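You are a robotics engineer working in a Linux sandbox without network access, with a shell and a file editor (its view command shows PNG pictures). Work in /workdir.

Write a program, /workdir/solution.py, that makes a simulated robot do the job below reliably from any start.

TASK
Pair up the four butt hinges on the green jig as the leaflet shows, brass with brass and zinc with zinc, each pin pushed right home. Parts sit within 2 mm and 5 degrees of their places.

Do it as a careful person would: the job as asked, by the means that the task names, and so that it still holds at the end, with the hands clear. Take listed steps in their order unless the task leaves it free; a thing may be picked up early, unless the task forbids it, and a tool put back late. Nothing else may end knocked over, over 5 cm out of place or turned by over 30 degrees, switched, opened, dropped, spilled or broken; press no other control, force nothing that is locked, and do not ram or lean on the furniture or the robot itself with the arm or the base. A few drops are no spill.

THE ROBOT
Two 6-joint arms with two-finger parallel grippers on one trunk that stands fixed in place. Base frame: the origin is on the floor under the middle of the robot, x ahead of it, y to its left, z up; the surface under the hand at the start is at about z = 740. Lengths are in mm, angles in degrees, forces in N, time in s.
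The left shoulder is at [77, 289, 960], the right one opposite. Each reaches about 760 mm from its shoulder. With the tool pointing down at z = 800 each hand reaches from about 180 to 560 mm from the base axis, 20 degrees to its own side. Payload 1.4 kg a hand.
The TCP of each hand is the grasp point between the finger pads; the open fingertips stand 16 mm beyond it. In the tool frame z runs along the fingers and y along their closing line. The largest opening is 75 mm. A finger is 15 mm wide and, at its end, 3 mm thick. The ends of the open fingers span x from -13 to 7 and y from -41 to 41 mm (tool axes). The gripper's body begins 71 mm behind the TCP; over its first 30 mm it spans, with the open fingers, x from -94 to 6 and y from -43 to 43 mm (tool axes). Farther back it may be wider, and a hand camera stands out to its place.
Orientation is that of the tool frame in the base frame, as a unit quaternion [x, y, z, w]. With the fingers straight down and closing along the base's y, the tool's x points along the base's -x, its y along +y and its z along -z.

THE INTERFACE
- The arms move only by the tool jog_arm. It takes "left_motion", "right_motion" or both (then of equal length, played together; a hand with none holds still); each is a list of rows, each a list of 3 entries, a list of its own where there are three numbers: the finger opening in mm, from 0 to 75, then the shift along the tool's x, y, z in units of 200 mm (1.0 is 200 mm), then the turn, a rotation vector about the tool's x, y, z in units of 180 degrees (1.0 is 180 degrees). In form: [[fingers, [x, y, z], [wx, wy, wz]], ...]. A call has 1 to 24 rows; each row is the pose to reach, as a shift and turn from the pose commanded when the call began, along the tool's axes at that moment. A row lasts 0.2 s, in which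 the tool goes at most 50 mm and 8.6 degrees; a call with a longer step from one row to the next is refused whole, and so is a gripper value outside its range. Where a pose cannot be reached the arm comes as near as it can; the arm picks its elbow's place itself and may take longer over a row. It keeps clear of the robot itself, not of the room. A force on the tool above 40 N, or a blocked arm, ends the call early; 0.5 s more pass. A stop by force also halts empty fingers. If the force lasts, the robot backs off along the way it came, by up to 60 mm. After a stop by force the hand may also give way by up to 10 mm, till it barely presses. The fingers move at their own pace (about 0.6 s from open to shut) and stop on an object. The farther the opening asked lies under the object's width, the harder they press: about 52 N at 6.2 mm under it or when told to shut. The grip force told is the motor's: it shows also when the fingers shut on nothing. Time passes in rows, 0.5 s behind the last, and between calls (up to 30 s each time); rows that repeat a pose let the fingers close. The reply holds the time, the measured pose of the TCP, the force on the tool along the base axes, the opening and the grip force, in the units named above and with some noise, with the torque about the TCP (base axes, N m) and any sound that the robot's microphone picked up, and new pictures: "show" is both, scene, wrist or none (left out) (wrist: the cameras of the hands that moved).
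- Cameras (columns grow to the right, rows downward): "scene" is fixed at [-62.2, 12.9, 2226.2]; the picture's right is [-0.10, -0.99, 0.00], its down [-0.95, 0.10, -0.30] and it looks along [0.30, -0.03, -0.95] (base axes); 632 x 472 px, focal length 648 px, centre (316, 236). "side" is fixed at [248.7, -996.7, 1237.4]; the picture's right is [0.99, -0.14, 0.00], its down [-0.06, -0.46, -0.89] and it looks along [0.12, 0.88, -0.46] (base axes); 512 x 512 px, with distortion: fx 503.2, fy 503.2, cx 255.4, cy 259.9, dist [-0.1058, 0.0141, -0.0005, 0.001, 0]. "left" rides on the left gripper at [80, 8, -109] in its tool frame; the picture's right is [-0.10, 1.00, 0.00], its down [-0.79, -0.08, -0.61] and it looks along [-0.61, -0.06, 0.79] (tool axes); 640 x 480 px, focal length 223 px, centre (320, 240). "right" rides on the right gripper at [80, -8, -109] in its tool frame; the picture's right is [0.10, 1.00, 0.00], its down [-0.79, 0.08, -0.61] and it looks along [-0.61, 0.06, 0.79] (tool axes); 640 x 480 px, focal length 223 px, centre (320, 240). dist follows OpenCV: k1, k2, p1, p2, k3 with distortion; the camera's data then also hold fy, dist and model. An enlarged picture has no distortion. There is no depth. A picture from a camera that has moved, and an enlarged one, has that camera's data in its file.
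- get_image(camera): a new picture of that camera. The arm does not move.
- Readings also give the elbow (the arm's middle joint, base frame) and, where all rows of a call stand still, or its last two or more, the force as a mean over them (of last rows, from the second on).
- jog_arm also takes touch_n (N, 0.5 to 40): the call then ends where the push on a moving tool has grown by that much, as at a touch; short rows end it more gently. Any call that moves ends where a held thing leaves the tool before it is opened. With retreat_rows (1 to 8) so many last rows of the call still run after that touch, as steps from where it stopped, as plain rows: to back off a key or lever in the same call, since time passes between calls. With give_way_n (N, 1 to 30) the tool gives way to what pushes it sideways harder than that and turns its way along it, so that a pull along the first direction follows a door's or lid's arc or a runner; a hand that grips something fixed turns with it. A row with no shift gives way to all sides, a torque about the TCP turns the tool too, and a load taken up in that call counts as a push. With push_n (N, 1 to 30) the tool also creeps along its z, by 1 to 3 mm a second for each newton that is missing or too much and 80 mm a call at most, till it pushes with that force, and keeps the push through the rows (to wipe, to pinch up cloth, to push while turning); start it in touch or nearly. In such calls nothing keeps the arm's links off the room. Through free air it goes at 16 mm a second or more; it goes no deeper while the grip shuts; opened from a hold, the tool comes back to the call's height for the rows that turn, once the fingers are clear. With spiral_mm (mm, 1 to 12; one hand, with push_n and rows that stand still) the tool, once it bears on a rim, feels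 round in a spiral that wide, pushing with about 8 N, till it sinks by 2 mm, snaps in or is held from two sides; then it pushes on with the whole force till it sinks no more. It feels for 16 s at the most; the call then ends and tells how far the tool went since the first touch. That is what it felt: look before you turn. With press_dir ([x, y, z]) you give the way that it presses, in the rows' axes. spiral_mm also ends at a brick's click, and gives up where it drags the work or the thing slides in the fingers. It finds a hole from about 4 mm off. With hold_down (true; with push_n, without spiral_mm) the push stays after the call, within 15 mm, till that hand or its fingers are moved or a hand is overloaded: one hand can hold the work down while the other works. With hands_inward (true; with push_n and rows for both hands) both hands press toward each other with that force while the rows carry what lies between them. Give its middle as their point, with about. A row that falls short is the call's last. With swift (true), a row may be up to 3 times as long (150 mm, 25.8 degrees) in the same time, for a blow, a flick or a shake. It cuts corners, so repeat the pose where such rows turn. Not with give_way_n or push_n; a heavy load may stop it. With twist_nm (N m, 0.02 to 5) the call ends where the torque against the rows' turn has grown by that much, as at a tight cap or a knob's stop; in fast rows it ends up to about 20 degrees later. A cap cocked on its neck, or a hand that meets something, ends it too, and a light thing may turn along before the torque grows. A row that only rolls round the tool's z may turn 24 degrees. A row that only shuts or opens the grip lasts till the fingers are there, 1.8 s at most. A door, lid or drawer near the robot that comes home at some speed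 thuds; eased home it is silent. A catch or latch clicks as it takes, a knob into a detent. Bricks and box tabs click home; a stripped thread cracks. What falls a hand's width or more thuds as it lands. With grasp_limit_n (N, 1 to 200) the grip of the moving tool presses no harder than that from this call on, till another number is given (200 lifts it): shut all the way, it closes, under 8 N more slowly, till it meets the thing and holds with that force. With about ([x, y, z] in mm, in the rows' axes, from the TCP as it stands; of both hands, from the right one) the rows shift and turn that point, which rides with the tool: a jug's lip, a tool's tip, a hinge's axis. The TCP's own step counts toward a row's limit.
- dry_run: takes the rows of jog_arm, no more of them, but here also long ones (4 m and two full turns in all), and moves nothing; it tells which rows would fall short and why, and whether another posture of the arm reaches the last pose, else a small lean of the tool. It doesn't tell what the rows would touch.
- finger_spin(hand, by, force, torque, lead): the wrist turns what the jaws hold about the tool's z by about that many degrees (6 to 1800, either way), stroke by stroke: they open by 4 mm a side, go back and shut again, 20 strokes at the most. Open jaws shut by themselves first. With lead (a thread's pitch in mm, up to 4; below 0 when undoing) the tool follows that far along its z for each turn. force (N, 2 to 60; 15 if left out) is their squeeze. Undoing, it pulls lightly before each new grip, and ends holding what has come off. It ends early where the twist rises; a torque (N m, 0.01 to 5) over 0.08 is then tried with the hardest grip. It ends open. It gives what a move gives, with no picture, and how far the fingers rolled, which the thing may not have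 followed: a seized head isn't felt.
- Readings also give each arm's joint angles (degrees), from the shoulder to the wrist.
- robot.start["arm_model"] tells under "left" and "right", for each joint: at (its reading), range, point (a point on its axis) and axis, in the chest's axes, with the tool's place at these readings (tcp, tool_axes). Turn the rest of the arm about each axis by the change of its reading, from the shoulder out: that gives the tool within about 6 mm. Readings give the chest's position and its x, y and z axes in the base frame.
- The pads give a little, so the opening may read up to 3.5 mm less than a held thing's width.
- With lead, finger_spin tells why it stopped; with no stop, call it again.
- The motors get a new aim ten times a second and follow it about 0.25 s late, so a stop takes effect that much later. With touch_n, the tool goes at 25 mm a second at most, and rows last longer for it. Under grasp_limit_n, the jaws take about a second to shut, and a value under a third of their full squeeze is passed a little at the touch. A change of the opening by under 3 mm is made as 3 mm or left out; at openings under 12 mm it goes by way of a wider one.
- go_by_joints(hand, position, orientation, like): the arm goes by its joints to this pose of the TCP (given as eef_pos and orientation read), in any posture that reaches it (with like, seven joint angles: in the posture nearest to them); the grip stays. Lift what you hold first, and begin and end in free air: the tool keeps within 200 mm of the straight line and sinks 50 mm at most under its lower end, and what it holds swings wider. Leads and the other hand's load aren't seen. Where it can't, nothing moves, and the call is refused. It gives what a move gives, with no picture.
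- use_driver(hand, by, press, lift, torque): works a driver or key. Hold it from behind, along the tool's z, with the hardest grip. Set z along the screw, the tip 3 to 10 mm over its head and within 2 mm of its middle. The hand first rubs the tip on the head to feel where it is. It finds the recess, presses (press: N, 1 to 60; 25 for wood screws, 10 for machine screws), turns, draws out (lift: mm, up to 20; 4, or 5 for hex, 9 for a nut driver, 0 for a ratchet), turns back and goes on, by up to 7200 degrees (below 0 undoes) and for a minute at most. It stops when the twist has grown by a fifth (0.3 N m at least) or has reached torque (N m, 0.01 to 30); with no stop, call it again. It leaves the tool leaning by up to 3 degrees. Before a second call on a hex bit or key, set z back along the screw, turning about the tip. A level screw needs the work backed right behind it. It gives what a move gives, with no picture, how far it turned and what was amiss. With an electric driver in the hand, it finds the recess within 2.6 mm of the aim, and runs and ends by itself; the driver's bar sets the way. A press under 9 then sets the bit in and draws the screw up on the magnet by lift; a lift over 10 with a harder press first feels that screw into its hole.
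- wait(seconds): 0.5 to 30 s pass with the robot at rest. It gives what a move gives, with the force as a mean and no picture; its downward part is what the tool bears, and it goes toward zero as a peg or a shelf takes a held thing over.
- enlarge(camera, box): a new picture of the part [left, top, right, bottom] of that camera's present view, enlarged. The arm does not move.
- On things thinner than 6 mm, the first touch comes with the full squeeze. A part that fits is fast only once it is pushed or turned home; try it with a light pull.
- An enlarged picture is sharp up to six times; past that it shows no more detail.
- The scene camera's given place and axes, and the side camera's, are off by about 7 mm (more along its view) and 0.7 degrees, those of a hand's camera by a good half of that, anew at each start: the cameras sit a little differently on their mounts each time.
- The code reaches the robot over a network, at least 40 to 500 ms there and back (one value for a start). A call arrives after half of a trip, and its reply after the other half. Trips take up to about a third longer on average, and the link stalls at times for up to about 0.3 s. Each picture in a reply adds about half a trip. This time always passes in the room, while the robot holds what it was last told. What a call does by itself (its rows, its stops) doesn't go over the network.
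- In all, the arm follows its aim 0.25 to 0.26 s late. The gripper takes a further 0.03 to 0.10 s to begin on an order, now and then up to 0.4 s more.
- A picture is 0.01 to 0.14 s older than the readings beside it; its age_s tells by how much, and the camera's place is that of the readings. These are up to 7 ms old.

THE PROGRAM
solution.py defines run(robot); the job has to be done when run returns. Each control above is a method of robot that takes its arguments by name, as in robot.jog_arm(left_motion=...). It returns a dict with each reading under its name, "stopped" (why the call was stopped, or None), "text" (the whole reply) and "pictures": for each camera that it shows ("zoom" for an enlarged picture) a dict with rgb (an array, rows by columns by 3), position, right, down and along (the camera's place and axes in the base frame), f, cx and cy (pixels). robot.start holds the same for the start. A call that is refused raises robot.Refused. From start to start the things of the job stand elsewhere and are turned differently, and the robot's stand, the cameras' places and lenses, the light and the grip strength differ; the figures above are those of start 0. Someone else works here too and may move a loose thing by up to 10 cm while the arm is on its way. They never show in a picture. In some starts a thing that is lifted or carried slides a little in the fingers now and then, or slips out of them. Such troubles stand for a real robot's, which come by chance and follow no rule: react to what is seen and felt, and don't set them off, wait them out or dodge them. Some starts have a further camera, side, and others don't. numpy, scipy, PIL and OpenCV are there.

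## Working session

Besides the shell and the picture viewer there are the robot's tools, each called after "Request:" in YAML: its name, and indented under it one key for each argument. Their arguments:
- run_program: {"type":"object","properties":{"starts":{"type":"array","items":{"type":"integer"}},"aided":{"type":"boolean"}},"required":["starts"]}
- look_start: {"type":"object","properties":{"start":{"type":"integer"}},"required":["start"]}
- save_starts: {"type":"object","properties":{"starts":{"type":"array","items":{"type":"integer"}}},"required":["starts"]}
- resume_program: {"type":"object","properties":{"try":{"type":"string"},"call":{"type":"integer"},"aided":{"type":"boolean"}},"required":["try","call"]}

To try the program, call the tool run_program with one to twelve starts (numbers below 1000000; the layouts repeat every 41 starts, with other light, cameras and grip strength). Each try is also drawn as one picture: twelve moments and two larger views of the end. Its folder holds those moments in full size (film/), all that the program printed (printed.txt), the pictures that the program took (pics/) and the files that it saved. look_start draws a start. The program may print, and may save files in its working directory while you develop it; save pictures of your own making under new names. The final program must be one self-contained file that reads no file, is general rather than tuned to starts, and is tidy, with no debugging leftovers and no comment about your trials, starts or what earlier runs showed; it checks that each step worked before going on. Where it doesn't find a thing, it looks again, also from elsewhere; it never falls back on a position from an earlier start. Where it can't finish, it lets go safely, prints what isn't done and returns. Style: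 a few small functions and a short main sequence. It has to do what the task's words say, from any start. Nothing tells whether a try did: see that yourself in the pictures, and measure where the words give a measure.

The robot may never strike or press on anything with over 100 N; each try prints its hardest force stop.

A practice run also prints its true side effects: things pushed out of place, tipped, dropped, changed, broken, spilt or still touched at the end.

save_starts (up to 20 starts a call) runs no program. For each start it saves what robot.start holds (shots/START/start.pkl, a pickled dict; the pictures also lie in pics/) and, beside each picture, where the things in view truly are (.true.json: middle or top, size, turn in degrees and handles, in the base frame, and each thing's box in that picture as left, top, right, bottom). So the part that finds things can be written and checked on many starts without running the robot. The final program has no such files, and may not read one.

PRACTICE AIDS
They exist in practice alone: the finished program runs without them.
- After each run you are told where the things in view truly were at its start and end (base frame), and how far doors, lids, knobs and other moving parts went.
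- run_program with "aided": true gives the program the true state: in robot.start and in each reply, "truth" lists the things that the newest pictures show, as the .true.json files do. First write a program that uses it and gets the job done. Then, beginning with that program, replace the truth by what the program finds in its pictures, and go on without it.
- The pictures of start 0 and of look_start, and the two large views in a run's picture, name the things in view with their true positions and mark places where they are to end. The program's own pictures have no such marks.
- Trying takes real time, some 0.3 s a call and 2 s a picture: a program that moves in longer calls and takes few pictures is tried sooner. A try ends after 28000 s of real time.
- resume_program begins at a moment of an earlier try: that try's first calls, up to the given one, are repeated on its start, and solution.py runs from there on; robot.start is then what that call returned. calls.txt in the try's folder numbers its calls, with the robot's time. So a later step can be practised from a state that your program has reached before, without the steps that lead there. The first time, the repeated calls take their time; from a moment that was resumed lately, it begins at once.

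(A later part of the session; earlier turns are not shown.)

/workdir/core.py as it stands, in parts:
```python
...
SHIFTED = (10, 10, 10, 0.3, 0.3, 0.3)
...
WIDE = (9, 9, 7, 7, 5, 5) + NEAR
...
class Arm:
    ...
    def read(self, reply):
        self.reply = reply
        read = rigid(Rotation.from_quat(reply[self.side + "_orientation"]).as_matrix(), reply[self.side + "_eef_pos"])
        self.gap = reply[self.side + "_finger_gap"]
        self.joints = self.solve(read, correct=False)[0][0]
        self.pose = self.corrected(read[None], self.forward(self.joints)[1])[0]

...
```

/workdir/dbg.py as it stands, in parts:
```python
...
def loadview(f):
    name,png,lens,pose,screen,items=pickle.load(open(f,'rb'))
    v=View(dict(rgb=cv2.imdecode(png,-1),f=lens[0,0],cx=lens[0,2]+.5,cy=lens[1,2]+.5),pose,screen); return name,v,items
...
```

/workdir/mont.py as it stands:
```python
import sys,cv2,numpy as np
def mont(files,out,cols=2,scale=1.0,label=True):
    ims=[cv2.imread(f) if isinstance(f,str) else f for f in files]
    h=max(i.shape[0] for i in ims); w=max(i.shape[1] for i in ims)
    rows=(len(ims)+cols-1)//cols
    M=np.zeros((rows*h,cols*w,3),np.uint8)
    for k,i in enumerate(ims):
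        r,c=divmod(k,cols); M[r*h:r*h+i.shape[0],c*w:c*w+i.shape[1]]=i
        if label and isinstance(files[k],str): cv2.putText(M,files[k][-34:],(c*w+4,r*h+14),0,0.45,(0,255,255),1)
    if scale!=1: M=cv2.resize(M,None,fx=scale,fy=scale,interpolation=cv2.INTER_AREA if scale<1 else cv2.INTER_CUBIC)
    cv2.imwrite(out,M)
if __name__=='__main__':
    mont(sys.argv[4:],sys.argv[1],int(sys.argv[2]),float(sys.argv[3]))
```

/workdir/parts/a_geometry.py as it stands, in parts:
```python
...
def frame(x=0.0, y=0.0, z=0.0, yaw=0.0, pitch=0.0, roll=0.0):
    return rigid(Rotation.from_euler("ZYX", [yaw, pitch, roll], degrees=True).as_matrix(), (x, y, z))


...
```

```bash
cd /workdir && ls -la --time-style=full-iso . parts keep | cut -c24-140; echo; echo; wc -l core.py solution.py parts/*; head -c 600 solution.py; echo; for d in runs/*; do echo -n "$(basename $d):$(ls $d | wc -l) "; done; df -h /workdir | tail -1
```

```text
nt    4096 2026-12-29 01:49:24.925100271 +0000 .
t     4096 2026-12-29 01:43:26.737083147 +0000 ..
nt    5679 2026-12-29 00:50:14.285163971 +0000 NOTES.md
nt    4096 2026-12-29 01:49:17.397099911 +0000 __pycache__
nt     831 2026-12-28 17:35:07.608209793 +0000 an.py
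nt      38 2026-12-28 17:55:58.355030431 +0000 build.sh
nt    1219 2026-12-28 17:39:54.027582479 +0000 c1.py
nt    2689 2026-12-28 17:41:58.383005567 +0000 c2.py
nt    1135 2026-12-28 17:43:01.676227120 +0000 c3.py
nt    1709 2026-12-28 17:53:50.377824859 +0000 c4.py
nt    2957 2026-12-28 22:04:44.603375027 +0000 calib_cases.pkl
nt   55275 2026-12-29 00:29:48.127965046 +0000 core.py
nt    4215 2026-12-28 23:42:31.563852049 +0000 dbg.py
nt    1313 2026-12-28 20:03:25.036594363 +0000 desc.py
nt    3280 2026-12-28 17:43:58.968229214 +0000 dev.py
nt     199 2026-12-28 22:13:28.913381656 +0000 ed.py
nt    5805 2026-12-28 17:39:54.024856679 +0000 fitcal.py
nt    4096 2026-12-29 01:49:24.925100271 +0000 keep
nt  469492 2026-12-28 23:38:34.437006815 +0000 m.png
nt 2926421 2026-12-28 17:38:37.120217451 +0000 m2.png
nt     737 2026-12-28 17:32:13.912203445 +0000 mont.py
nt    4096 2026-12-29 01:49:16.705099878 +0000 parts
nt    4096 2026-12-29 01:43:25.365083082 +0000 pics
nt    4096 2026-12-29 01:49:16.697099877 +0000 runs
nt    4096 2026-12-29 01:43:33.517083471 +0000 shots
nt     741 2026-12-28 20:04:01.529457238 +0000 slides.py
nt     160 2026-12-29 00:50:24.695059681 +0000 solution.py
nt    4096 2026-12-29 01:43:25.356528277 +0000 start0
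nt    1090 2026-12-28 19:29:14.248024420 +0000 summ.py
nt     235 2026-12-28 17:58:28.377326779 +0000 t1.py
nt    1649 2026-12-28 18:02:23.808269595 +0000 t2.py
nt     617 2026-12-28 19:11:37.704421417 +0000 t3.py
nt    1571 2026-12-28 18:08:26.606592181 +0000 t4.py
nt     207 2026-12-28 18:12:15.320291214 +0000 v.sh
nt     733 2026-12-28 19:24:23.944449422 +0000 z.py
nt    1344 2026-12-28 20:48:35.808634064 +0000 z10.py
nt    1211 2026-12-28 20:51:56.730127663 +0000 z11.py
nt    1057 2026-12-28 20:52:26.636642500 +0000 z12.py
nt     996 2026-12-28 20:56:26.116651253 +0000 z13.py
nt    1258 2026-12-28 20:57:18.716753951 +0000 z14.py
nt     637 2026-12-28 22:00:01.228056547 +0000 z15.py
nt     928 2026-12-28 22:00:28.481316043 +0000 z16.py
nt    1199 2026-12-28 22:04:30.005277257 +0000 z17.py
nt     714 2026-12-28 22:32:53.688862784 +0000 z18.py
nt    1409 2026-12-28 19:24:55.865326810 +0000 z2.py
nt     671 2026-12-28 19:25:23.808451610 +0000 z3.py
nt    1295 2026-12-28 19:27:18.773722392 +0000 z4.py
nt     376 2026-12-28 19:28:52.220459227 +0000 z5.py
nt    1050 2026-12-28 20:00:53.076473511 +0000 z6.py
nt    1630 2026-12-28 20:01:29.624530769 +0000 z7.py
nt     451 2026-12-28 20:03:05.208534263 +0000 z8.py
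nt     649 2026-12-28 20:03:42.985823333 +0000 z9.py



t 4096 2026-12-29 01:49:24.925100271 +0000 .
t 4096 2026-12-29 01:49:24.925100271 +0000 ..
t 4096 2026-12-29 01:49:24.925100271 +0000 parts_025



t  4096 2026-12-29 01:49:16.705099878 +0000 .
t  4096 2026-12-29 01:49:24.925100271 +0000 ..
t 10368 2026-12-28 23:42:14.588994011 +0000 a_geometry.py
t 10489 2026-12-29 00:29:48.122688437 +0000 b_vision.py
t  9032 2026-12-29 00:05:42.428531107 +0000 c_arm.py
t  9356 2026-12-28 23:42:31.562247809 +0000 d_bench.py
t 16030 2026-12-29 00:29:48.123061507 +0000 e_job.py


  1109 core.py
     4 solution.py
   239 parts/a_geometry.py
   184 parts/b_vision.py
   174 parts/c_arm.py
   173 parts/d_bench.py
   339 parts/e_job.py
  2222 total
import sys,pickle; sys.path.insert(0,'/workdir')
from dbg import *
def run(robot):
    robot=Spy(robot); core.run(robot); print('real',time.time()-STATE['t0'])

002_start0:13 003_start0:34 004_start0:44 005_start0:5 006_start0:4 006_start1:4 006_start2:4 007_start0:22 008_start0:5 008_start1:5 008_start10:5 008_start11:5 008_start2:5 008_start3:5 008_start4:5 008_start5:5 008_start6:5 008_start7:5 008_start8:5 008_start9:5 009_start0:19 010_start0:7 011_start0:17 012_start0:109 013_start4:6 013_start9:6 014_start0:354 014_start9:55 015_start0:59 016_start0:211 017_start1:243 017_start2:449 017_start4:537 017_start9:469 018_start1:1076 018_start3:641 019_start10:505 019_start11:639 019_start12:535 019_start13:457 019_start5:609 019_start6:627 019_start7:579 019_start8:29 020_start11:5 021_start11:5 022_start12:0 022_start14:0 022_start15:0 022_start16:0 022_start17:0 022_start18:0 022_start19:0 022_start8:0 023_start15:0 024_start15:0 025_start0:0 025_start1:0 025_start11:0 025_start15:0 025_start17:0 025_start19:0 025_start3:0 025_start8:0 026_start42:0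 026_start49:0 026_start52:0 026_start54:0 027_start43:0 027_start44:0 027_start45:0 027_start46:0 027_start47:0 027_start48:0 027_start50:0 027_start51:0 027_start53:0 027_start55:0 027_start57:0 027_start59:0 /dev/vda        252G  4.5G   77G   6% /
```

```bash
cd /workdir && cp solution.py stub.py && cat parts/*.py | cmp - core.py && grep -c "aside" core.py
cat > final.py <<'E'
# strips the log lines from core.py -> final_solution.py
import re
s=open('/workdir/core.py').read()
s=''.join(l for l in s.splitlines(True) if not re.match(r'\s*log\(',l))
open('/workdir/final_solution.py','w').write(s)
E
cat > lint.py <<'E'
import ast,sys,builtins
s=open(sys.argv[1]).read(); t=ast.parse(s)
loads={n.id for n in ast.walk(t) if isinstance(n,ast.Name) and isinstance(n.ctx,ast.Load)}
attrs={n.attr for n in ast.walk(t) if isinstance(n,ast.Attribute) and isinstance(n.ctx,ast.Load)}
for n in t.body:
    names=[]
    if isinstance(n,(ast.Import,ast.ImportFrom)): names=[a.asname or a.name for a in n.names]
    if isinstance(n,(ast.FunctionDef,ast.ClassDef)): names=[n.name]
    if isinstance(n,ast.Assign): names=[x.id for x in ast.walk(n) if isinstance(x,ast.Name) and isinstance(x.ctx,ast.Store)]
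    for a in names:
        if a not in loads and a!='run': print('unused global',a)
    if isinstance(n,ast.ClassDef):
        for m in n.body:
            if isinstance(m,ast.FunctionDef) and m.name not in attrs and not m.name.startswith('__'): print('unused method',m.name)
for n in ast.walk(t):
    if isinstance(n,ast.Attribute) and isinstance(n.ctx,ast.Store) and n.attr not in attrs: print('unused attr',n.attr)
    if isinstance(n,ast.FunctionDef):
        st={x.id for x in ast.walk(n) if isinstance(x,ast.Name) and isinstance(x.ctx,ast.Store)}|{a.arg for a in n.args.args}
        ld={x.id for x in ast.walk(n) if isinstance(x,ast.Name) and isinstance(x.ctx,ast.Load)}
        if st-ld-{'_'}: print(n.name,'unused',st-ld-{'_'})
        if n.end_lineno-n.lineno>28: print(n.name,'long',n.end_lineno-n.lineno+1)
defined={x.id for x in ast.walk(t) if isinstance(x,ast.Name) and isinstance(x.ctx,ast.Store)}|{x.name for x in ast.walk(t) if isinstance(x,(ast.FunctionDef,ast.ClassDef,ast.ExceptHandler))}|{x.arg for x in ast.walk(t) if isinstance(x,ast.arg)}|{a.asname or a.name for x in ast.walk(t) if isinstance(x,(ast.Import,ast.ImportFrom)) for a in x.names}
print('undefined',loads-defined-set(dir(builtins)))
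for i,l in enumerate(s.splitlines()):
    if len(l)>120: print('long line',i+1)
E
cat > check.py <<'E'
# usage: check.py RUN  -> troubles, stops and printed lines
import sys,glob,os
for d in sorted(glob.glob('runs/%s*'%sys.argv[1])):
    t=open(d+'/printed.txt').read().strip().splitlines()
    if os.path.exists(d+'/out.txt'): t+=[l.strip()[:130] for l in open(d+'/out.txt') if l.startswith(('station','Not','the ','   STOP'))]
    print(d[5:], ' | '.join(t)[:700])
E
cat > seq.py <<'E'
import sys,glob,re
want=sys.argv[1]
for pat in sys.argv[2:]:
  for d in sorted(glob.glob('runs/%s*'%pat)):
    s=None
    for l in list(open(d+'/out.txt'))+['0 0 ===== x 0']:
        w=l.split()
        if len(w)<3: continue
        if w[2]=='=====':
            if s and low>3: print(s)
            s='%s %s:'%(d[14:],w[4]) if w[3]==want else None; low=0
        if w[2]=='home' and s:
            v=[float(x) for x in re.findall(r'-?\d+\.\d',l[l.index('('):l.index(')')])]
            if v[2]<(14.7 if want=='one' else 6.5): s+=' (%.1f,%.1f,%.1f)'%tuple(v[:3]); low+=1
            else: s+='.'
E
cat > part.sh <<'E'
# part.sh RUNDIR kind n
awk -v k="$2" -v n="$3" '$3=="====="{on=($4==k&&$5==n)} on' runs/$1/out.txt | cut -c1-${4:-150}
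E
python3 final.py; python3 lint.py final_solution.py; cp final_solution.py keep/solution_026.py; cat v.sh; rm -rf runs/017* runs/018* runs/014* runs/016* runs/012*; du -sh /workdir
```

```text
12
undefined set()
#!/bin/sh
# v.sh rundir cols scale n1 n2 ...
d=$1; c=$2; s=$3; shift 3; f=""; for n in "$@"; do f="$f $(printf 'v%03d.jpg' $n)"; done
cd /workdir/runs/$d* && python3 /workdir/mont.py /workdir/m.png $c $s $f
1.7G	/workdir
```

Request:
run_program:
  starts: [43,50,51,55]

```text
start 43: the program ran to its end; ended at 925 s after 474 calls; force stops 0; side effects: none; picture: runs/028_start43/film.png
truly, at the start (base frame, mm): brass two-knuckle leaf middle [479.0, 265.0, 747.0], turned -144.0 degrees; brass one-knuckle leaf middle [404.0, 161.0, 747.0], turned 6.0 degrees; brass hinge pin middle [712.0, 328.0, 766.0], turned -69.0 degrees; brass two-knuckle leaf middle [501.0, 373.0, 747.0], turned 43.0 degrees; brass one-knuckle leaf middle [373.0, 280.0, 747.0], turned -7.0 degrees; brass hinge pin middle [730.0, 281.0, 766.0], turned -69.0 degrees; zinc two-knuckle leaf middle [432.0, -307.0, 747.0], turned 110.0 degrees; zinc one-knuckle leaf middle [376.0, -97.0, 747.0], turned 114.0 degrees; zinc hinge pin middle [624.0, -313.0, 766.0], turned -104.0 degrees; zinc two-knuckle leaf middle [513.0, -476.0, 747.0], turned 7.0 degrees; zinc one-knuckle leaf middle [391.0, -410.0, 747.0], turned -175.0 degrees; zinc hinge pin middle [612.0, -361.0, 766.0], turned -104.0 degrees; zinc pin rest middle [624.0, -339.0, 753.0], turned -104.0 degrees
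truly, at the end (base frame, mm): brass two-knuckle leaf middle [535.0, 179.0, 777.0], turned -90.0 degrees; brass one-knuckle leaf middle [535.0, 140.0, 777.0], turned -90.0 degrees; brass hinge pin middle [527.0, 53.0, 777.0], turned -89.0 degrees; brass two-knuckle leaf middle [535.0, 72.0, 777.0], turned -89.0 degrees; brass one-knuckle leaf middle [535.0, 33.0, 777.0], turned -90.0 degrees; brass hinge pin middle [527.0, 159.0, 777.0], turned -90.0 degrees; zinc two-knuckle leaf middle [535.0, -33.0, 777.0], turned -90.0 degrees; zinc one-knuckle leaf middle [535.0, -72.0, 777.0], turned -90.0 degrees; zinc hinge pin middle [527.0, -53.0, 777.0], turned -90.0 degrees; zinc two-knuckle leaf middle [535.0, -140.0, 777.0], turned -89.0 degrees; zinc one-knuckle leaf middle [535.0, -178.0, 777.0], turned -90.0 degrees; zinc hinge pin middle [527.0, -159.0, 777.0], turned -89.0 degrees

start 50: the program ran to its end; ended at 1267 s after 718 calls; force stops 0; side effects: none; picture: runs/028_start50/film.png
truly, at the start (base frame, mm): brass two-knuckle leaf middle [502.0, 270.0, 747.0], turned -96.0 degrees; brass one-knuckle leaf middle [406.0, 55.0, 747.0], turned 159.0 degrees; brass hinge pin middle [629.0, 338.0, 766.0], turned -74.0 degrees; brass two-knuckle leaf middle [522.0, 366.0, 747.0], turned 89.0 degrees; brass one-knuckle leaf middle [366.0, 380.0, 747.0], turned -123.0 degrees; brass hinge pin middle [642.0, 289.0, 766.0], turned -74.0 degrees; zinc two-knuckle leaf middle [513.0, -340.0, 747.0], turned -109.0 degrees; zinc one-knuckle leaf middle [378.0, -275.0, 747.0], turned -130.0 degrees; zinc hinge pin middle [656.0, -352.0, 766.0], turned -110.0 degrees; zinc two-knuckle leaf middle [491.0, -439.0, 747.0], turned 23.0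 degrees; zinc one-knuckle leaf middle [389.0, -476.0, 747.0], turned -100.0 degrees; zinc hinge pin middle [639.0, -399.0, 766.0], turned -110.0 degrees; zinc pin rest middle [653.0, -377.0, 753.0], turned -110.0 degrees; brass pin rest middle [641.0, 315.0, 753.0], turned -74.0 degrees
truly, at the end (base frame, mm): brass two-knuckle leaf middle [535.0, 128.0, 777.0], turned -89.0 degrees; brass one-knuckle leaf middle [535.0, 90.0, 777.0], turned -90.0 degrees; brass hinge pin middle [527.0, 3.0, 777.0], turned -90.0 degrees; brass two-knuckle leaf middle [535.0, 22.0, 777.0], turned -89.0 degrees; brass one-knuckle leaf middle [535.0, -16.0, 777.0], turned -90.0 degrees; brass hinge pin middle [527.0, 109.0, 777.0], turned -89.0 degrees; zinc two-knuckle leaf middle [535.0, -84.0, 777.0], turned -90.0 degrees; zinc one-knuckle leaf middle [535.0, -122.0, 777.0], turned -91.0 degrees; zinc hinge pin middle [521.0, -103.0, 777.0], turned -90.0 degrees; zinc two-knuckle leaf middle [535.0, -190.0, 777.0], turned -90.0 degrees; zinc one-knuckle leaf middle [535.0, -228.0, 777.0], turned -90.0 degrees; zinc hinge pin middle [521.0, -209.0, 777.0], turned -90.0 degrees

start 51: the program ran to its end; ended at 942 s after 453 calls; force stops 0; side effects: none; picture: runs/028_start51/film.png
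truly, at the start (base frame, mm): brass two-knuckle leaf middle [388.0, 372.0, 747.0], turned 173.0 degrees; brass one-knuckle leaf middle [321.0, 211.0, 747.0], turned -111.0 degrees; brass hinge pin middle [505.0, 378.0, 766.0], turned -83.0 degrees; brass two-knuckle leaf middle [387.0, 473.0, 747.0], turned 99.0 degrees; brass one-knuckle leaf middle [295.0, 364.0, 747.0], turned 177.0 degrees; brass hinge pin middle [511.0, 328.0, 766.0], turned -83.0 degrees; zinc two-knuckle leaf middle [309.0, -129.0, 747.0], turned 108.0 degrees; zinc one-knuckle leaf middle [360.0, -224.0, 747.0], turned -115.0 degrees; zinc hinge pin middle [524.0, -220.0, 766.0], turned -79.0 degrees; zinc two-knuckle leaf middle [374.0, -321.0, 747.0], turned -81.0 degrees; zinc one-knuckle leaf middle [325.0, -415.0, 747.0], turned 115.0 degrees; zinc hinge pin middle [533.0, -269.0, 766.0], turned -79.0 degrees; brass pin rest middle [513.0, 354.0, 753.0], turned -83.0 degrees; zinc pin rest middle [534.0, -243.0, 753.0], turned -79.0 degrees; butt hinge leaflet middle [723.0, 181.0, 873.0], turned -75.0 degrees
truly, at the end (base frame, mm): brass two-knuckle leaf middle [435.0, 229.0, 777.0], turned -90.0 degrees; brass one-knuckle leaf middle [435.0, 190.0, 777.0], turned -90.0 degrees; brass hinge pin middle [427.0, 103.0, 777.0], turned -89.0 degrees; brass two-knuckle leaf middle [435.0, 123.0, 777.0], turned -89.0 degrees; brass one-knuckle leaf middle [435.0, 84.0, 777.0], turned -90.0 degrees; brass hinge pin middle [427.0, 209.0, 777.0], turned -89.0 degrees; zinc two-knuckle leaf middle [435.0, 17.0, 777.0], turned -90.0 degrees; zinc one-knuckle leaf middle [435.0, -22.0, 777.0], turned -90.0 degrees; zinc hinge pin middle [427.0, -3.0, 777.0], turned -90.0 degrees; zinc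 two-knuckle leaf middle [435.0, -89.0, 777.0], turned -90.0 degrees; zinc one-knuckle leaf middle [435.0, -128.0, 777.0], turned -91.0 degrees; zinc hinge pin middle [427.0, -109.0, 777.0], turned -90.0 degrees

start 55: the program ran to its end; ended at 837 s after 402 calls; force stops 0; side effects: none; picture: runs/028_start55/film.png
truly, at the start (base frame, mm): brass two-knuckle leaf middle [426.0, 173.0, 747.0], turned -88.0 degrees; brass one-knuckle leaf middle [283.0, -6.0, 747.0], turned -167.0 degrees; brass hinge pin middle [573.0, 252.0, 766.0], turned -84.0 degrees; brass two-knuckle leaf middle [450.0, 320.0, 747.0], turned -24.0 degrees; brass one-knuckle leaf middle [287.0, 231.0, 747.0], turned 140.0 degrees; brass hinge pin middle [579.0, 202.0, 766.0], turned -84.0 degrees; zinc two-knuckle leaf middle [405.0, -399.0, 747.0], turned -87.0 degrees; zinc one-knuckle leaf middle [314.0, -225.0, 747.0], turned 78.0 degrees; zinc hinge pin middle [523.0, -415.0, 766.0], turned -71.0 degrees; zinc two-knuckle leaf middle [437.0, -600.0, 747.0], turned -116.0 degrees; zinc one-knuckle leaf middle [281.0, -433.0, 747.0], turned -128.0 degrees; zinc hinge pin middle [540.0, -462.0, 766.0], turned -71.0 degrees; zinc pin rest middle [537.0, -437.0, 753.0], turned -71.0 degrees; brass pin rest middle [581.0, 227.0, 753.0], turned -84.0 degrees; butt hinge leaflet middle [685.0, -121.0, 873.0], turned -74.0 degrees
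truly, at the end (base frame, mm): brass two-knuckle leaf middle [435.0, 78.0, 777.0], turned -89.0 degrees; brass one-knuckle leaf middle [435.0, 40.0, 777.0], turned -90.0 degrees; brass hinge pin middle [427.0, -47.0, 777.0], turned -89.0 degrees; brass two-knuckle leaf middle [435.0, -28.0, 777.0], turned -89.0 degrees; brass one-knuckle leaf middle [435.0, -66.0, 777.0], turned -90.0 degrees; brass hinge pin middle [427.0, 59.0, 777.0], turned -89.0 degrees; zinc two-knuckle leaf middle [435.0, -134.0, 777.0], turned -89.0 degrees; zinc one-knuckle leaf middle [435.0, -172.0, 777.0], turned -90.0 degrees; zinc hinge pin middle [427.0, -153.0, 777.0], turned -90.0 degrees; zinc two-knuckle leaf middle [435.0, -240.0, 777.0], turned -89.0 degrees; zinc one-knuckle leaf middle [435.0, -278.0, 777.0], turned -90.0 degrees; zinc hinge pin middle [427.0, -259.0, 777.0], turned -90.0 degrees; zinc pin rest middle [537.0, -436.0, 753.0], turned -71.0 degrees
```

```bash
cd /workdir; python3 check.py 028; sh part.sh 028_start50 pin 2 140; tail -5 runs/028_start50/calls.txt | cut -c1-200
```

```text
028_start43 
028_start50 station 3, zinc one-knuckle leaf: it does not go onto its pegs | station 3, zinc one-knuckle leaf: it does not go onto its pegs | Not done: the pin of station 3 is in its bore, but not right home | Not done: the pin of station 4 is in its bore, but not right home
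028_start51 
028_start55 
1003 c602 =====  pin 2
1003 c603 survey #409 [rest (656.9 -377.9 740.0|y-20.0 p0.0 r0.0) 0.59]
1003 c603 parts #410
1003 c604 parts #411 [(615.0 -389.7 766.0|y-20.0 p0.0 r0.0) 0.70 zinc] [(632.3 -342.8 766.0|y-20.1 p0.0 r0.0) 0.69 zinc]
1003 c604 plan  [0.81 (-13.2 0.0 11.5|y180.0 p25.0 r180.0) None]
1014 c606 locate #412 (635.3 -343.2 760.9|y-20.4 p0.2 r0.0) 0.84 1
1017 c608 locate #413 (635.9 -342.1 760.6|y-20.4 p-0.1 r0.0) 0.83 1
1019 c609 down  (2.5 0.5 -0.1|y0.1 p0.4 r0.1)
1021 c610 gripped  12.80 (2.5 0.7 0.1|y-0.0 p0.2 r0.3)
1023 c612 held #414 (2.3 -1.0 1.0|y0.5 p0.2 r-0.0) 0.85
1031 c616 held #415 (0.4 0.0 -0.2|y-0.1 p-0.1 r0.0) 0.77
1031 c616 home #416 (-92.7 1.2 -4.6|y0.0 p-0.0 r-1.3) 0.57 (545.4 -51.1 765.1|y-0.4 p0.0 r0.4)
1037 c618 held #417 (-0.4 -0.0 0.2|y-0.0 p0.2 r0.0) 0.75
1037 c618 home #418 (-80.2 -1.0 0.4|y0.2 p0.4 r0.0) 0.56 (545.2 -50.6 764.8|y-0.4 p0.1 r0.4)
1042 c620 held #419 (-0.1 -0.0 0.1|y-0.1 p-0.0 r-0.0) 0.73
1042 c620 home #420 (-63.5 0.4 0.5|y-0.2 p0.3 r-0.2) 0.59 (545.5 -50.6 764.6|y-0.3 p0.1 r0.4)
1046 c622 home #421 (-42.6 0.2 0.1|y0.1 p0.2 r0.1) 0.59 (545.2 -50.2 764.8|y-0.3 p0.1 r0.4)
1050 c624 home #422 (-20.5 0.3 -0.1|y0.2 p0.1 r0.1) 0.60 (545.1 -50.1 765.5|y-0.4 p-0.0 r0.4)
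1061 c629 home #423 (0.5 -2.5 -0.6|y-0.2 p0.2 r-0.1) 0.64 (544.5 -47.5 766.4|y-0.1 p-0.2 r0.5)
1061 c629 inspect #424 (-6.3 -0.4 0.2|y0.2 p0.1 r0.0) 0.68
1080 c637 home #425 (0.1 0.2 0.2|y0.0 p-0.0 r0.0) 0.64 (544.4 -47.8 766.1|y-0.2 p-0.2 r0.5)
1080 c637 inspect #426 (-6.6 -0.0 0.3|y0.1 p0.2 r0.0) 0.64
1096 c645 home #427 (0.3 0.1 0.3|y-0.0 p-0.1 r0.1) 0.64 (544.1 -47.9 765.7|y-0.2 p-0.1 r0.3)
1096 c645 inspect #428 (-6.4 0.0 0.3|y0.1 p0.2 r0.0) 0.62
1116 c653 home #429 (-0.3 0.1 -0.2|y0.0 p0.1 r-0.2) 0.65 (544.4 -48.0 766.0|y-0.2 p-0.2 r0.5)
1116 c653 inspect #430 (-6.2 0.1 0.2|y0.0 p0.1 r0.0) 0.60
Not done: the pin of station 3 is in its bore, but not right home
714 1258.2 s jog_arm
715 1260.2 s jog_arm
716 1261.8 s jog_arm
717 1263.0 s jog_arm
718 1267.3 s jog_arm
```

```bash
cd /workdir && sh v.sh 028_start50 2 1 422 424 428 430; sh part.sh 028_start50 pin 3 120 | tail -12; sh part.sh 028_start50 pin 0 120 | tail -5; ls runs/028_start50/state*; sed -n 620,632p runs/028_start50/calls.txt
```

```text
1175 c680 home #443 (-42.0 0.0 -0.6|y0.1 p0.0 r0.1) 0.59 (545.2 -50.6 763.4|y-0.4 p0.2 r0.1)
1179 c682 home #444 (-20.3 0.3 -0.4|y-0.0 p0.1 r0.2) 0.60 (544.9 -50.6 763.6|y-0.4 p0.2 r0.1)
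1190 c687 home #445 (-1.1 -0.6 -0.8|y-0.2 p0.3 r-0.1) 0.63 (545.4 -49.8 764.8|y-0.2 p-0.1 r0.2)
1190 c687 inspect #446 (-6.9 -0.4 0.1|y0.2 p0.2 r0.0) 0.64
1208 c695 home #447 (0.2 0.8 0.4|y0.1 p-0.0 r0.0) 0.63 (545.6 -50.7 764.2|y-0.4 p-0.0 r0.1)
1208 c695 inspect #448 (-7.1 -0.3 0.2|y0.3 p0.2 r0.0) 0.62
1228 c703 home #449 (0.2 -2.2 -0.1|y-0.4 p0.1 r-0.1) 0.63 (544.4 -48.2 764.6|y-0.0 p-0.1 r0.2)
1228 c703 inspect #450 (-6.1 -0.4 0.1|y0.3 p0.1 r0.0) 0.73
1248 c711 home #451 (0.1 0.0 -0.3|y0.1 p0.0 r0.1) 0.63 (544.5 -48.3 764.5|y-0.1 p-0.1 r0.1)
1248 c711 inspect #452 (-5.9 -0.5 0.1|y0.4 p0.2 r0.0) 0.75
Not done: the pin of station 4 is in its bore, but not right home
real 1435.3418970108032
 918 c561 home #388 (-62.1 -0.2 0.8|y0.2 p-0.3 r0.1) 0.63 (539.9 -49.6 769.1|y0.3 p0.2 r0.2)
 922 c563 home #389 (-42.2 0.0 0.2|y0.1 p-0.0 r-0.1) 0.64 (539.7 -49.5 769.0|y0.4 p0.2 r0.1)
 925 c565 home #390 (-20.3 0.3 0.1|y0.1 p-0.1 r-0.2) 0.64 (539.3 -49.7 769.6|y0.2 p0.2 r0.1)
 935 c570 home #391 (0.1 1.6 -1.5|y0.2 p0.3 r0.1) 0.67 (538.7 -51.4 771.5|y0.0 p-0.1 r0.0)
 935 c570 inspect #392 (-0.5 -0.4 0.0|y0.5 p-0.0 r-0.0) 0.64
runs/028_start50/state112.pkl
runs/028_start50/state151.pkl
runs/028_start50/state184.pkl
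runs/028_start50/state216.pkl
runs/028_start50/state39.pkl
runs/028_start50/state514.pkl
runs/028_start50/state541.pkl
runs/028_start50/state572.pkl
runs/028_start50/state602.pkl
runs/028_start50/state660.pkl
runs/028_start50/state718.pkl
runs/028_start50/state86.pkl
620 1042.5 s enlarge
621 1046.3 s jog_arm
622 1046.3 s enlarge
623 1050.2 s jog_arm
624 1050.3 s enlarge
625 1056.1 s jog_arm
626 1057.7 s jog_arm
627 1059.1 s jog_arm
628 1060.7 s jog_arm
629 1060.8 s enlarge
630 1067.4 s jog_arm
631 1069.2 s jog_arm
632 1070.5 s jog_arm
```

View /workdir/m.png

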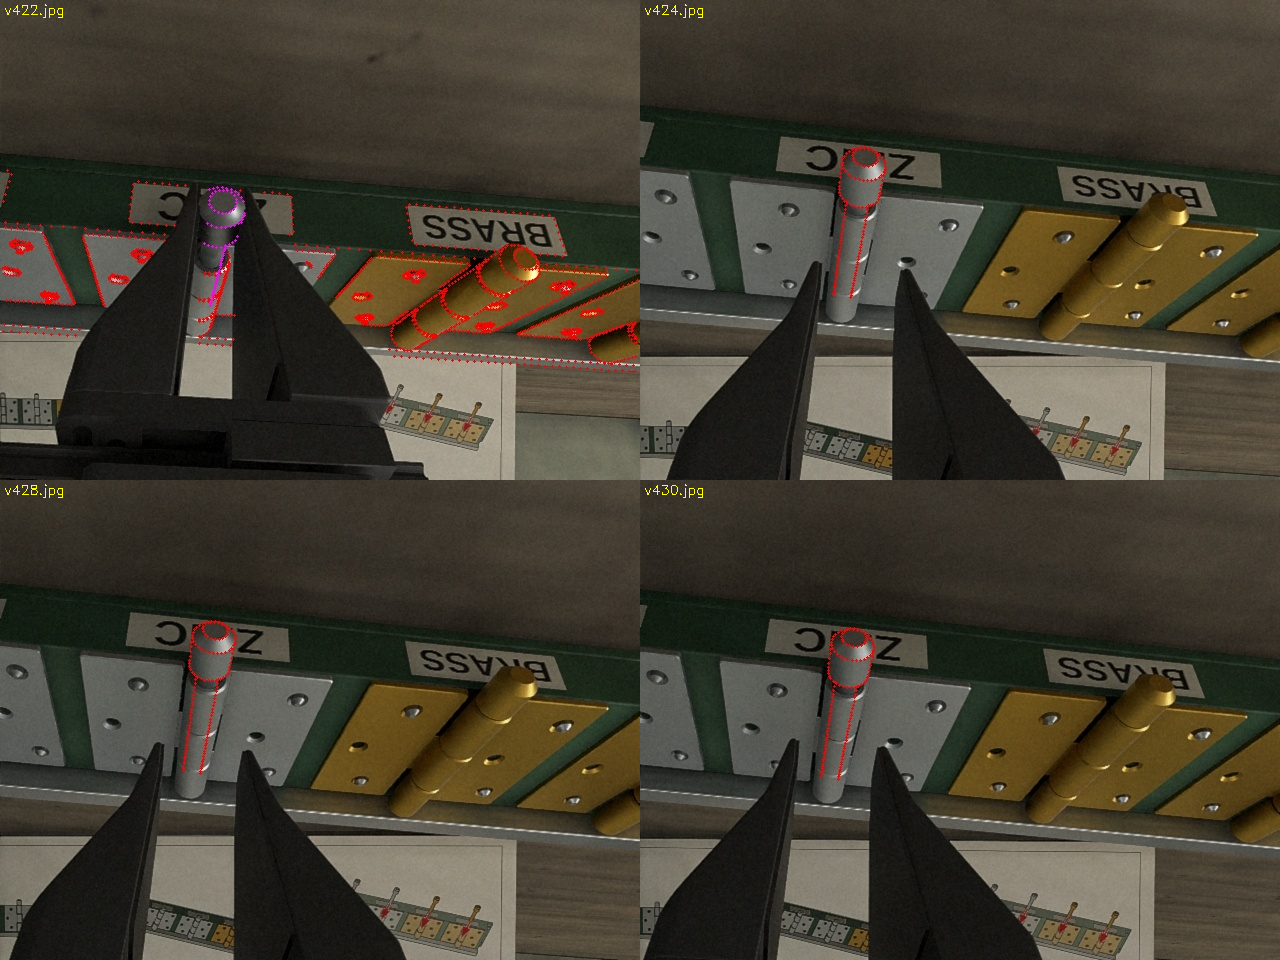

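```bash
cd /workdir && for d in runs/028* runs/019*; do echo "$(basename $d) $(grep -h ' fingers #' $d/out.txt | awk '{printf "%s %s %s %s %s | ", $4,$5,$6,$7,$NF}')"; done; grep -n " jig #" runs/028_start50/out.txt; python3 seq.py one 028 | cut -c1-420; sh v.sh 028_start50 2 1 1 3 414 420
```

```text
028_start43 #1 (4.2 -2.7 -7.3|y-0.1 0.79 | #3 (1.8 -0.5 -2.0|y-0.3 0.79 | 
028_start50 #1 (0.8 -3.3 1.7|y0.2 0.84 | #3 (1.7 4.9 -0.5|y0.1 0.54 | 
028_start51 #1 (0.5 -5.3 -4.4|y0.0 0.83 | #3 (3.3 -2.4 6.6|y-0.1 0.83 | 
028_start55 #1 (-6.1 -4.7 5.7|y-0.0 0.49 | #3 (4.8 -1.2 -4.6|y0.3 0.81 | 
019_start10 #1 (1.1 -2.4 2.9|y0.2 0.85 | #3 (4.5 3.9 -5.5|y-0.1 0.81 | 
019_start11 #1 (-3.9 2.1 4.5|y0.0 0.87 | #3 (-1.6 -0.4 6.0|y0.0 0.81 | 
019_start12 #1 (-0.1 -0.1 8.3|y0.1 0.81 | #3 (1.9 0.9 -0.7|y0.1 0.77 | 
019_start13 #1 (1.8 -0.8 -3.3|y-0.1 0.83 | #3 (0.0 0.0 0.0|y-0.0 0.82 | #5 (5.6 -1.1 -6.8|y-0.0 0.84 | 
019_start5 #1 (2.4 2.1 0.4|y0.1 0.83 | #3 (4.0 2.4 -5.2|y-0.0 0.80 | 
019_start6 #1 (-0.1 0.6 -2.4|y0.0 0.81 | #3 (-0.8 1.4 -5.5|y-0.1 0.76 | 
019_start7 #1 (4.2 -1.0 1.1|y-0.1 0.86 | #3 (-1.0 -0.7 0.1|y0.1 0.81 | 
019_start8 #1 (-0.0 2.8 5.1|y0.0 0.86 | #3 (-0.7 -1.2 -2.6|y0.0 0.81 | #5 (0.0 -0.0 -0.0|y0.0 0.84 | #7 (0.0 -0.0 -0.0|y-0.0 0.83 | #9 (0.0 0.0 0.0|y0.0 0.87 | #11 (0.0 -0.0 -0.1|y-0.0 0.82 | 
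2:  16 c8 jig #2 (526.6 -50.6 763.4|y-3.9 p-1.1 r2.2) 0.71
4:  31 c13 jig #4 (545.1 -49.2 758.9|y-0.7 p-0.2 r-1.4) 0.71
43 0:... (-0.9,-0.4,8.0) (-0.5,-0.6,3.9) (-0.3,0.1,0.2) (-0.8,-0.7,-0.3)
43 1:..... (0.4,-0.7,14.5) (1.8,-1.6,14.3).. (2.5,-0.6,14.4)... (-0.6,-0.5,11.4) (-0.5,-0.2,0.1) (-0.1,0.3,0.3)
43 2:.. (1.7,1.0,14.4) (1.8,1.1,14.3) (1.9,1.1,14.3)....... (-0.2,0.4,11.7) (0.3,-0.3,0.3) (-0.4,0.4,-1.6)
50 2:.. (-0.6,-0.0,10.7) (-0.1,-0.2,3.0) (0.2,-0.1,2.7) (0.1,-0.1,2.6).. (0.2,0.3,11.2) (0.1,-0.1,3.0) (0.1,-0.1,2.8) (0.0,-0.1,2.7).... (-1.3,-0.3,14.2) (0.0,0.2,5.9) (0.1,-0.1,3.0) (0.1,-0.1,2.8) (0.1,-0.1,2.7).. (1.2,-0.1,14.5) (1.5,0.1,14.4) (1.5,0.4,14.4).. (1.1,1.4,14.5) (1.2,1.4,14.5) (1.3,1.4,14.5).... (-1.1,-1.0,10.0) (0.0,-0.2,3.0) (0.1,-0.2,2.8) (0.1,-0.2,2.7).. (-1.0,-0.3,10.3) (0.2,-0.2,2.9) (0.1,-0.1,2.
50 2:.. (-0.7,0.0,9.3) (-0.1,-0.1,2.3) (0.1,-0.0,2.2) (0.1,0.0,1.8).... (-0.4,0.7,10.5) (0.1,-0.1,2.4) (0.1,-0.1,2.0) (0.1,-0.1,2.0)...... (-1.0,0.1,9.3) (0.1,-0.2,2.3) (0.1,-0.2,2.2) (0.1,-0.2,2.2)... (-0.0,-0.1,10.9) (0.2,-0.3,2.4) (0.3,-0.2,2.2) (0.1,-0.1,2.1).... (-1.0,0.4,9.8) (0.1,-0.1,2.3) (0.2,-0.2,2.2) (0.2,-0.2,2.0)... (-1.2,0.5,13.7) (-0.0,-0.5,7.4) (0.3,-0.3,2.4) (0.2,-0.2,2.2) (0.2,-0.1,2.0).. (-0.6,0.2,
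51 0:.. (-0.9,0.2,14.0) (0.4,-0.5,8.3) (-0.7,0.0,0.7) (-0.6,-0.3,-0.6)
51 1:.... (-1.2,0.2,14.4) (0.7,-0.8,8.3) (-0.7,0.1,0.5) (-0.5,-0.4,-0.4)
51 3:... (0.5,0.0,14.6) (0.6,0.1,14.6).. (-1.0,-0.4,9.7) (-0.4,-0.5,0.9) (-0.2,1.0,-0.9)
```

View /workdir/m.png

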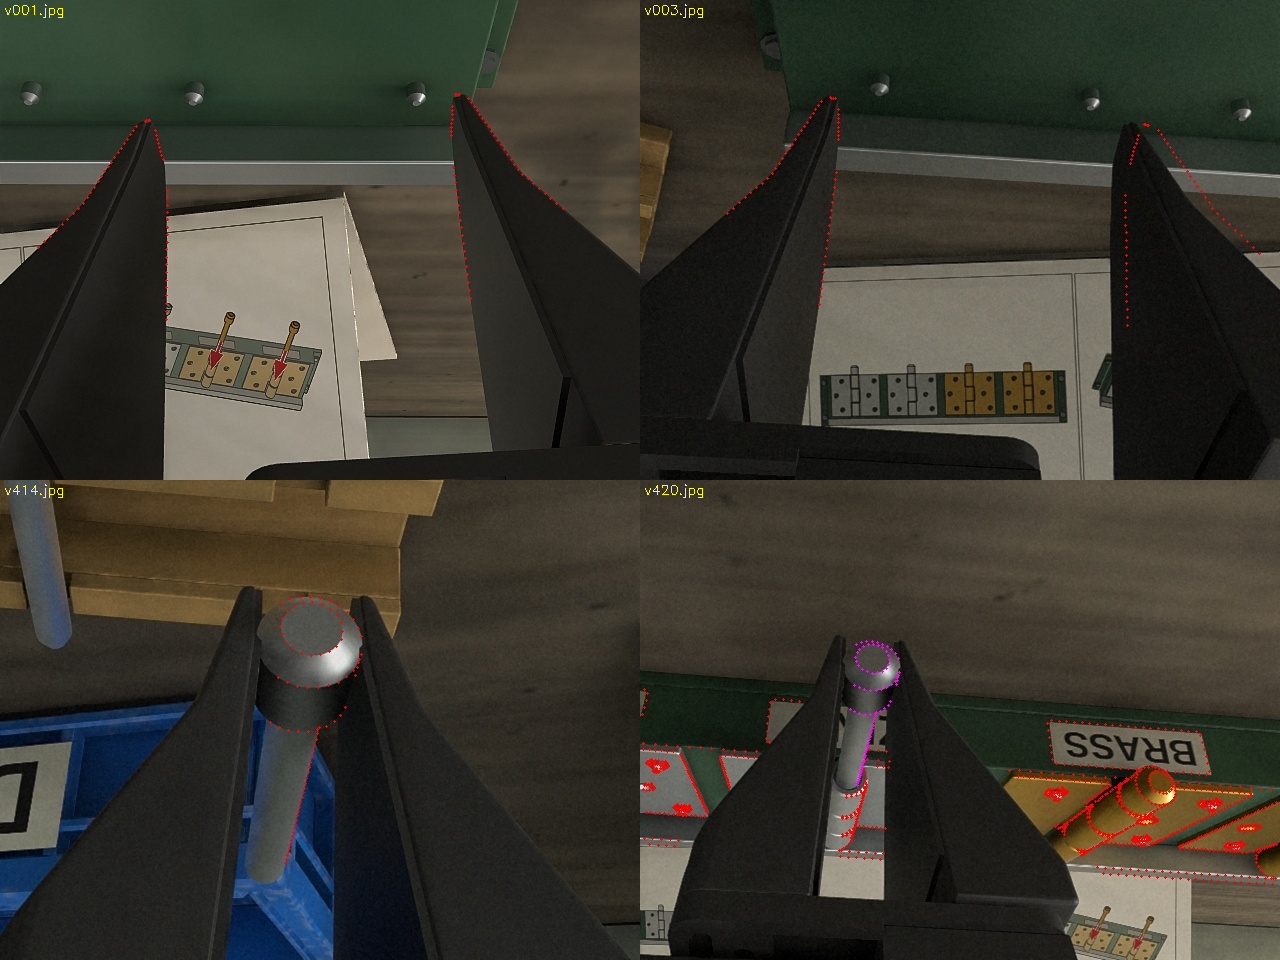

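```bash
cd /workdir && cat > z30.py <<'E'
import glob,time
from dbg import *
cases=[]
for d in sorted(glob.glob('runs/028*')+glob.glob('runs/019*')):
    for l in open(d+'/out.txt'):
        w=l.split()
        if len(w)>3 and w[2]=='fingers' and int(w[3][1:])<4:
            f='%s/v%03d.pkl'%(d,int(w[3][1:]))
            if os.path.exists(f):
                name,v,items=loadview(f)
                cases.append((d[5:]+w[3],v,items[0][0],items[0][1],np.array([float(w[4][1:]),float(w[5]),float(w[6].split('|')[0])])))
rng=np.random.default_rng(0)
for name,v,shape,fit,off in cases:
    nominal=fit@frame(*-off); t=time.time()
    starts=[nominal@frame(*s) for s in product((-10,-5,0,5,10),(-7,0,7),(-8,0,8))]
    fits=[v.fit(shape,s,SHIFTED,reaches=WIDE) for s in starts]
    p,s=max(fits,key=lambda f:f[1])
    print(name,off,'->',(inv(nominal)@p)[:3,3],'%.2f'%s,'hits',sum(f[1]>s-.08 for f in fits),'%.1fs'%(time.time()-t))
E
python3 z30.py
```

```text
019_start10#1 [ 1.1 -2.4  2.9] -> [ 1.1 -2.4  2.9] 0.87 hits 28 1.7s
019_start10#3 [ 4.5  3.9 -5.5] -> [ 4.5  3.9 -5.5] 0.82 hits 24 1.4s
019_start11#1 [-3.9  2.1  4.5] -> [-3.9  2.1  4.5] 0.87 hits 35 1.5s
019_start11#3 [-1.6 -0.4  6. ] -> [-1.6 -0.4  6. ] 0.81 hits 29 1.5s
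019_start12#1 [-0.1 -0.1  8.3] -> [-0.1 -0.1  8.3] 0.82 hits 12 1.3s
019_start12#3 [ 1.9  0.9 -0.7] -> [ 1.9  0.9 -0.6] 0.82 hits 25 1.5s
019_start13#1 [ 1.8 -0.8 -3.3] -> [ 1.8 -0.8 -3.3] 0.84 hits 37 1.6s
019_start13#3 [0. 0. 0.] -> [ 0. -0. -0.] 0.81 hits 35 1.6s
019_start5#1 [2.4 2.1 0.4] -> [2.4 2.1 0.4] 0.85 hits 37 1.6s
019_start5#3 [ 4.   2.4 -5.2] -> [ 4.   2.4 -5.2] 0.81 hits 35 1.6s
019_start6#1 [-0.1  0.6 -2.4] -> [-0.1  0.6 -2.4] 0.82 hits 26 1.5s
019_start6#3 [-0.8  1.4 -5.5] -> [-0.8  1.4 -5.5] 0.79 hits 23 1.3s
019_start7#1 [ 4.2 -1.   1.1] -> [ 4.2 -1.   1.1] 0.87 hits 22 1.3s
019_start7#3 [-1.  -0.7  0.1] -> [-1.  -0.7  0.1] 0.82 hits 28 1.3s
019_start8#1 [-0.   2.8  5.1] -> [0.  2.8 5.1] 0.86 hits 20 1.3s
019_start8#3 [-0.7 -1.2 -2.6] -> [-0.7 -1.2 -2.6] 0.82 hits 29 1.4s
028_start43#1 [ 4.2 -2.7 -7.3] -> [ 4.2 -2.7 -7.3] 0.79 hits 29 1.5s
028_start43#3 [ 1.8 -0.5 -2. ] -> [ 1.8 -0.5 -2. ] 0.82 hits 27 1.5s
028_start50#1 [ 0.8 -3.3  1.7] -> [ 0.8 -3.3  1.7] 0.84 hits 32 1.5s
028_start50#3 [ 1.7  4.9 -0.5] -> [-2.8  3.8  7.4] 0.83 hits 18 1.5s
028_start51#1 [ 0.5 -5.3 -4.4] -> [ 0.5 -5.3 -4.4] 0.84 hits 26 1.4s
028_start51#3 [ 3.3 -2.4  6.6] -> [ 3.3 -2.4  6.6] 0.84 hits 30 1.3s
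028_start55#1 [-6.1 -4.7  5.7] -> [-3.8 -3.5  1.6] 0.81 hits 20 1.5s
028_start55#3 [ 4.8 -1.2 -4.6] -> [ 4.8 -1.2 -4.5] 0.82 hits 27 1.6s
```

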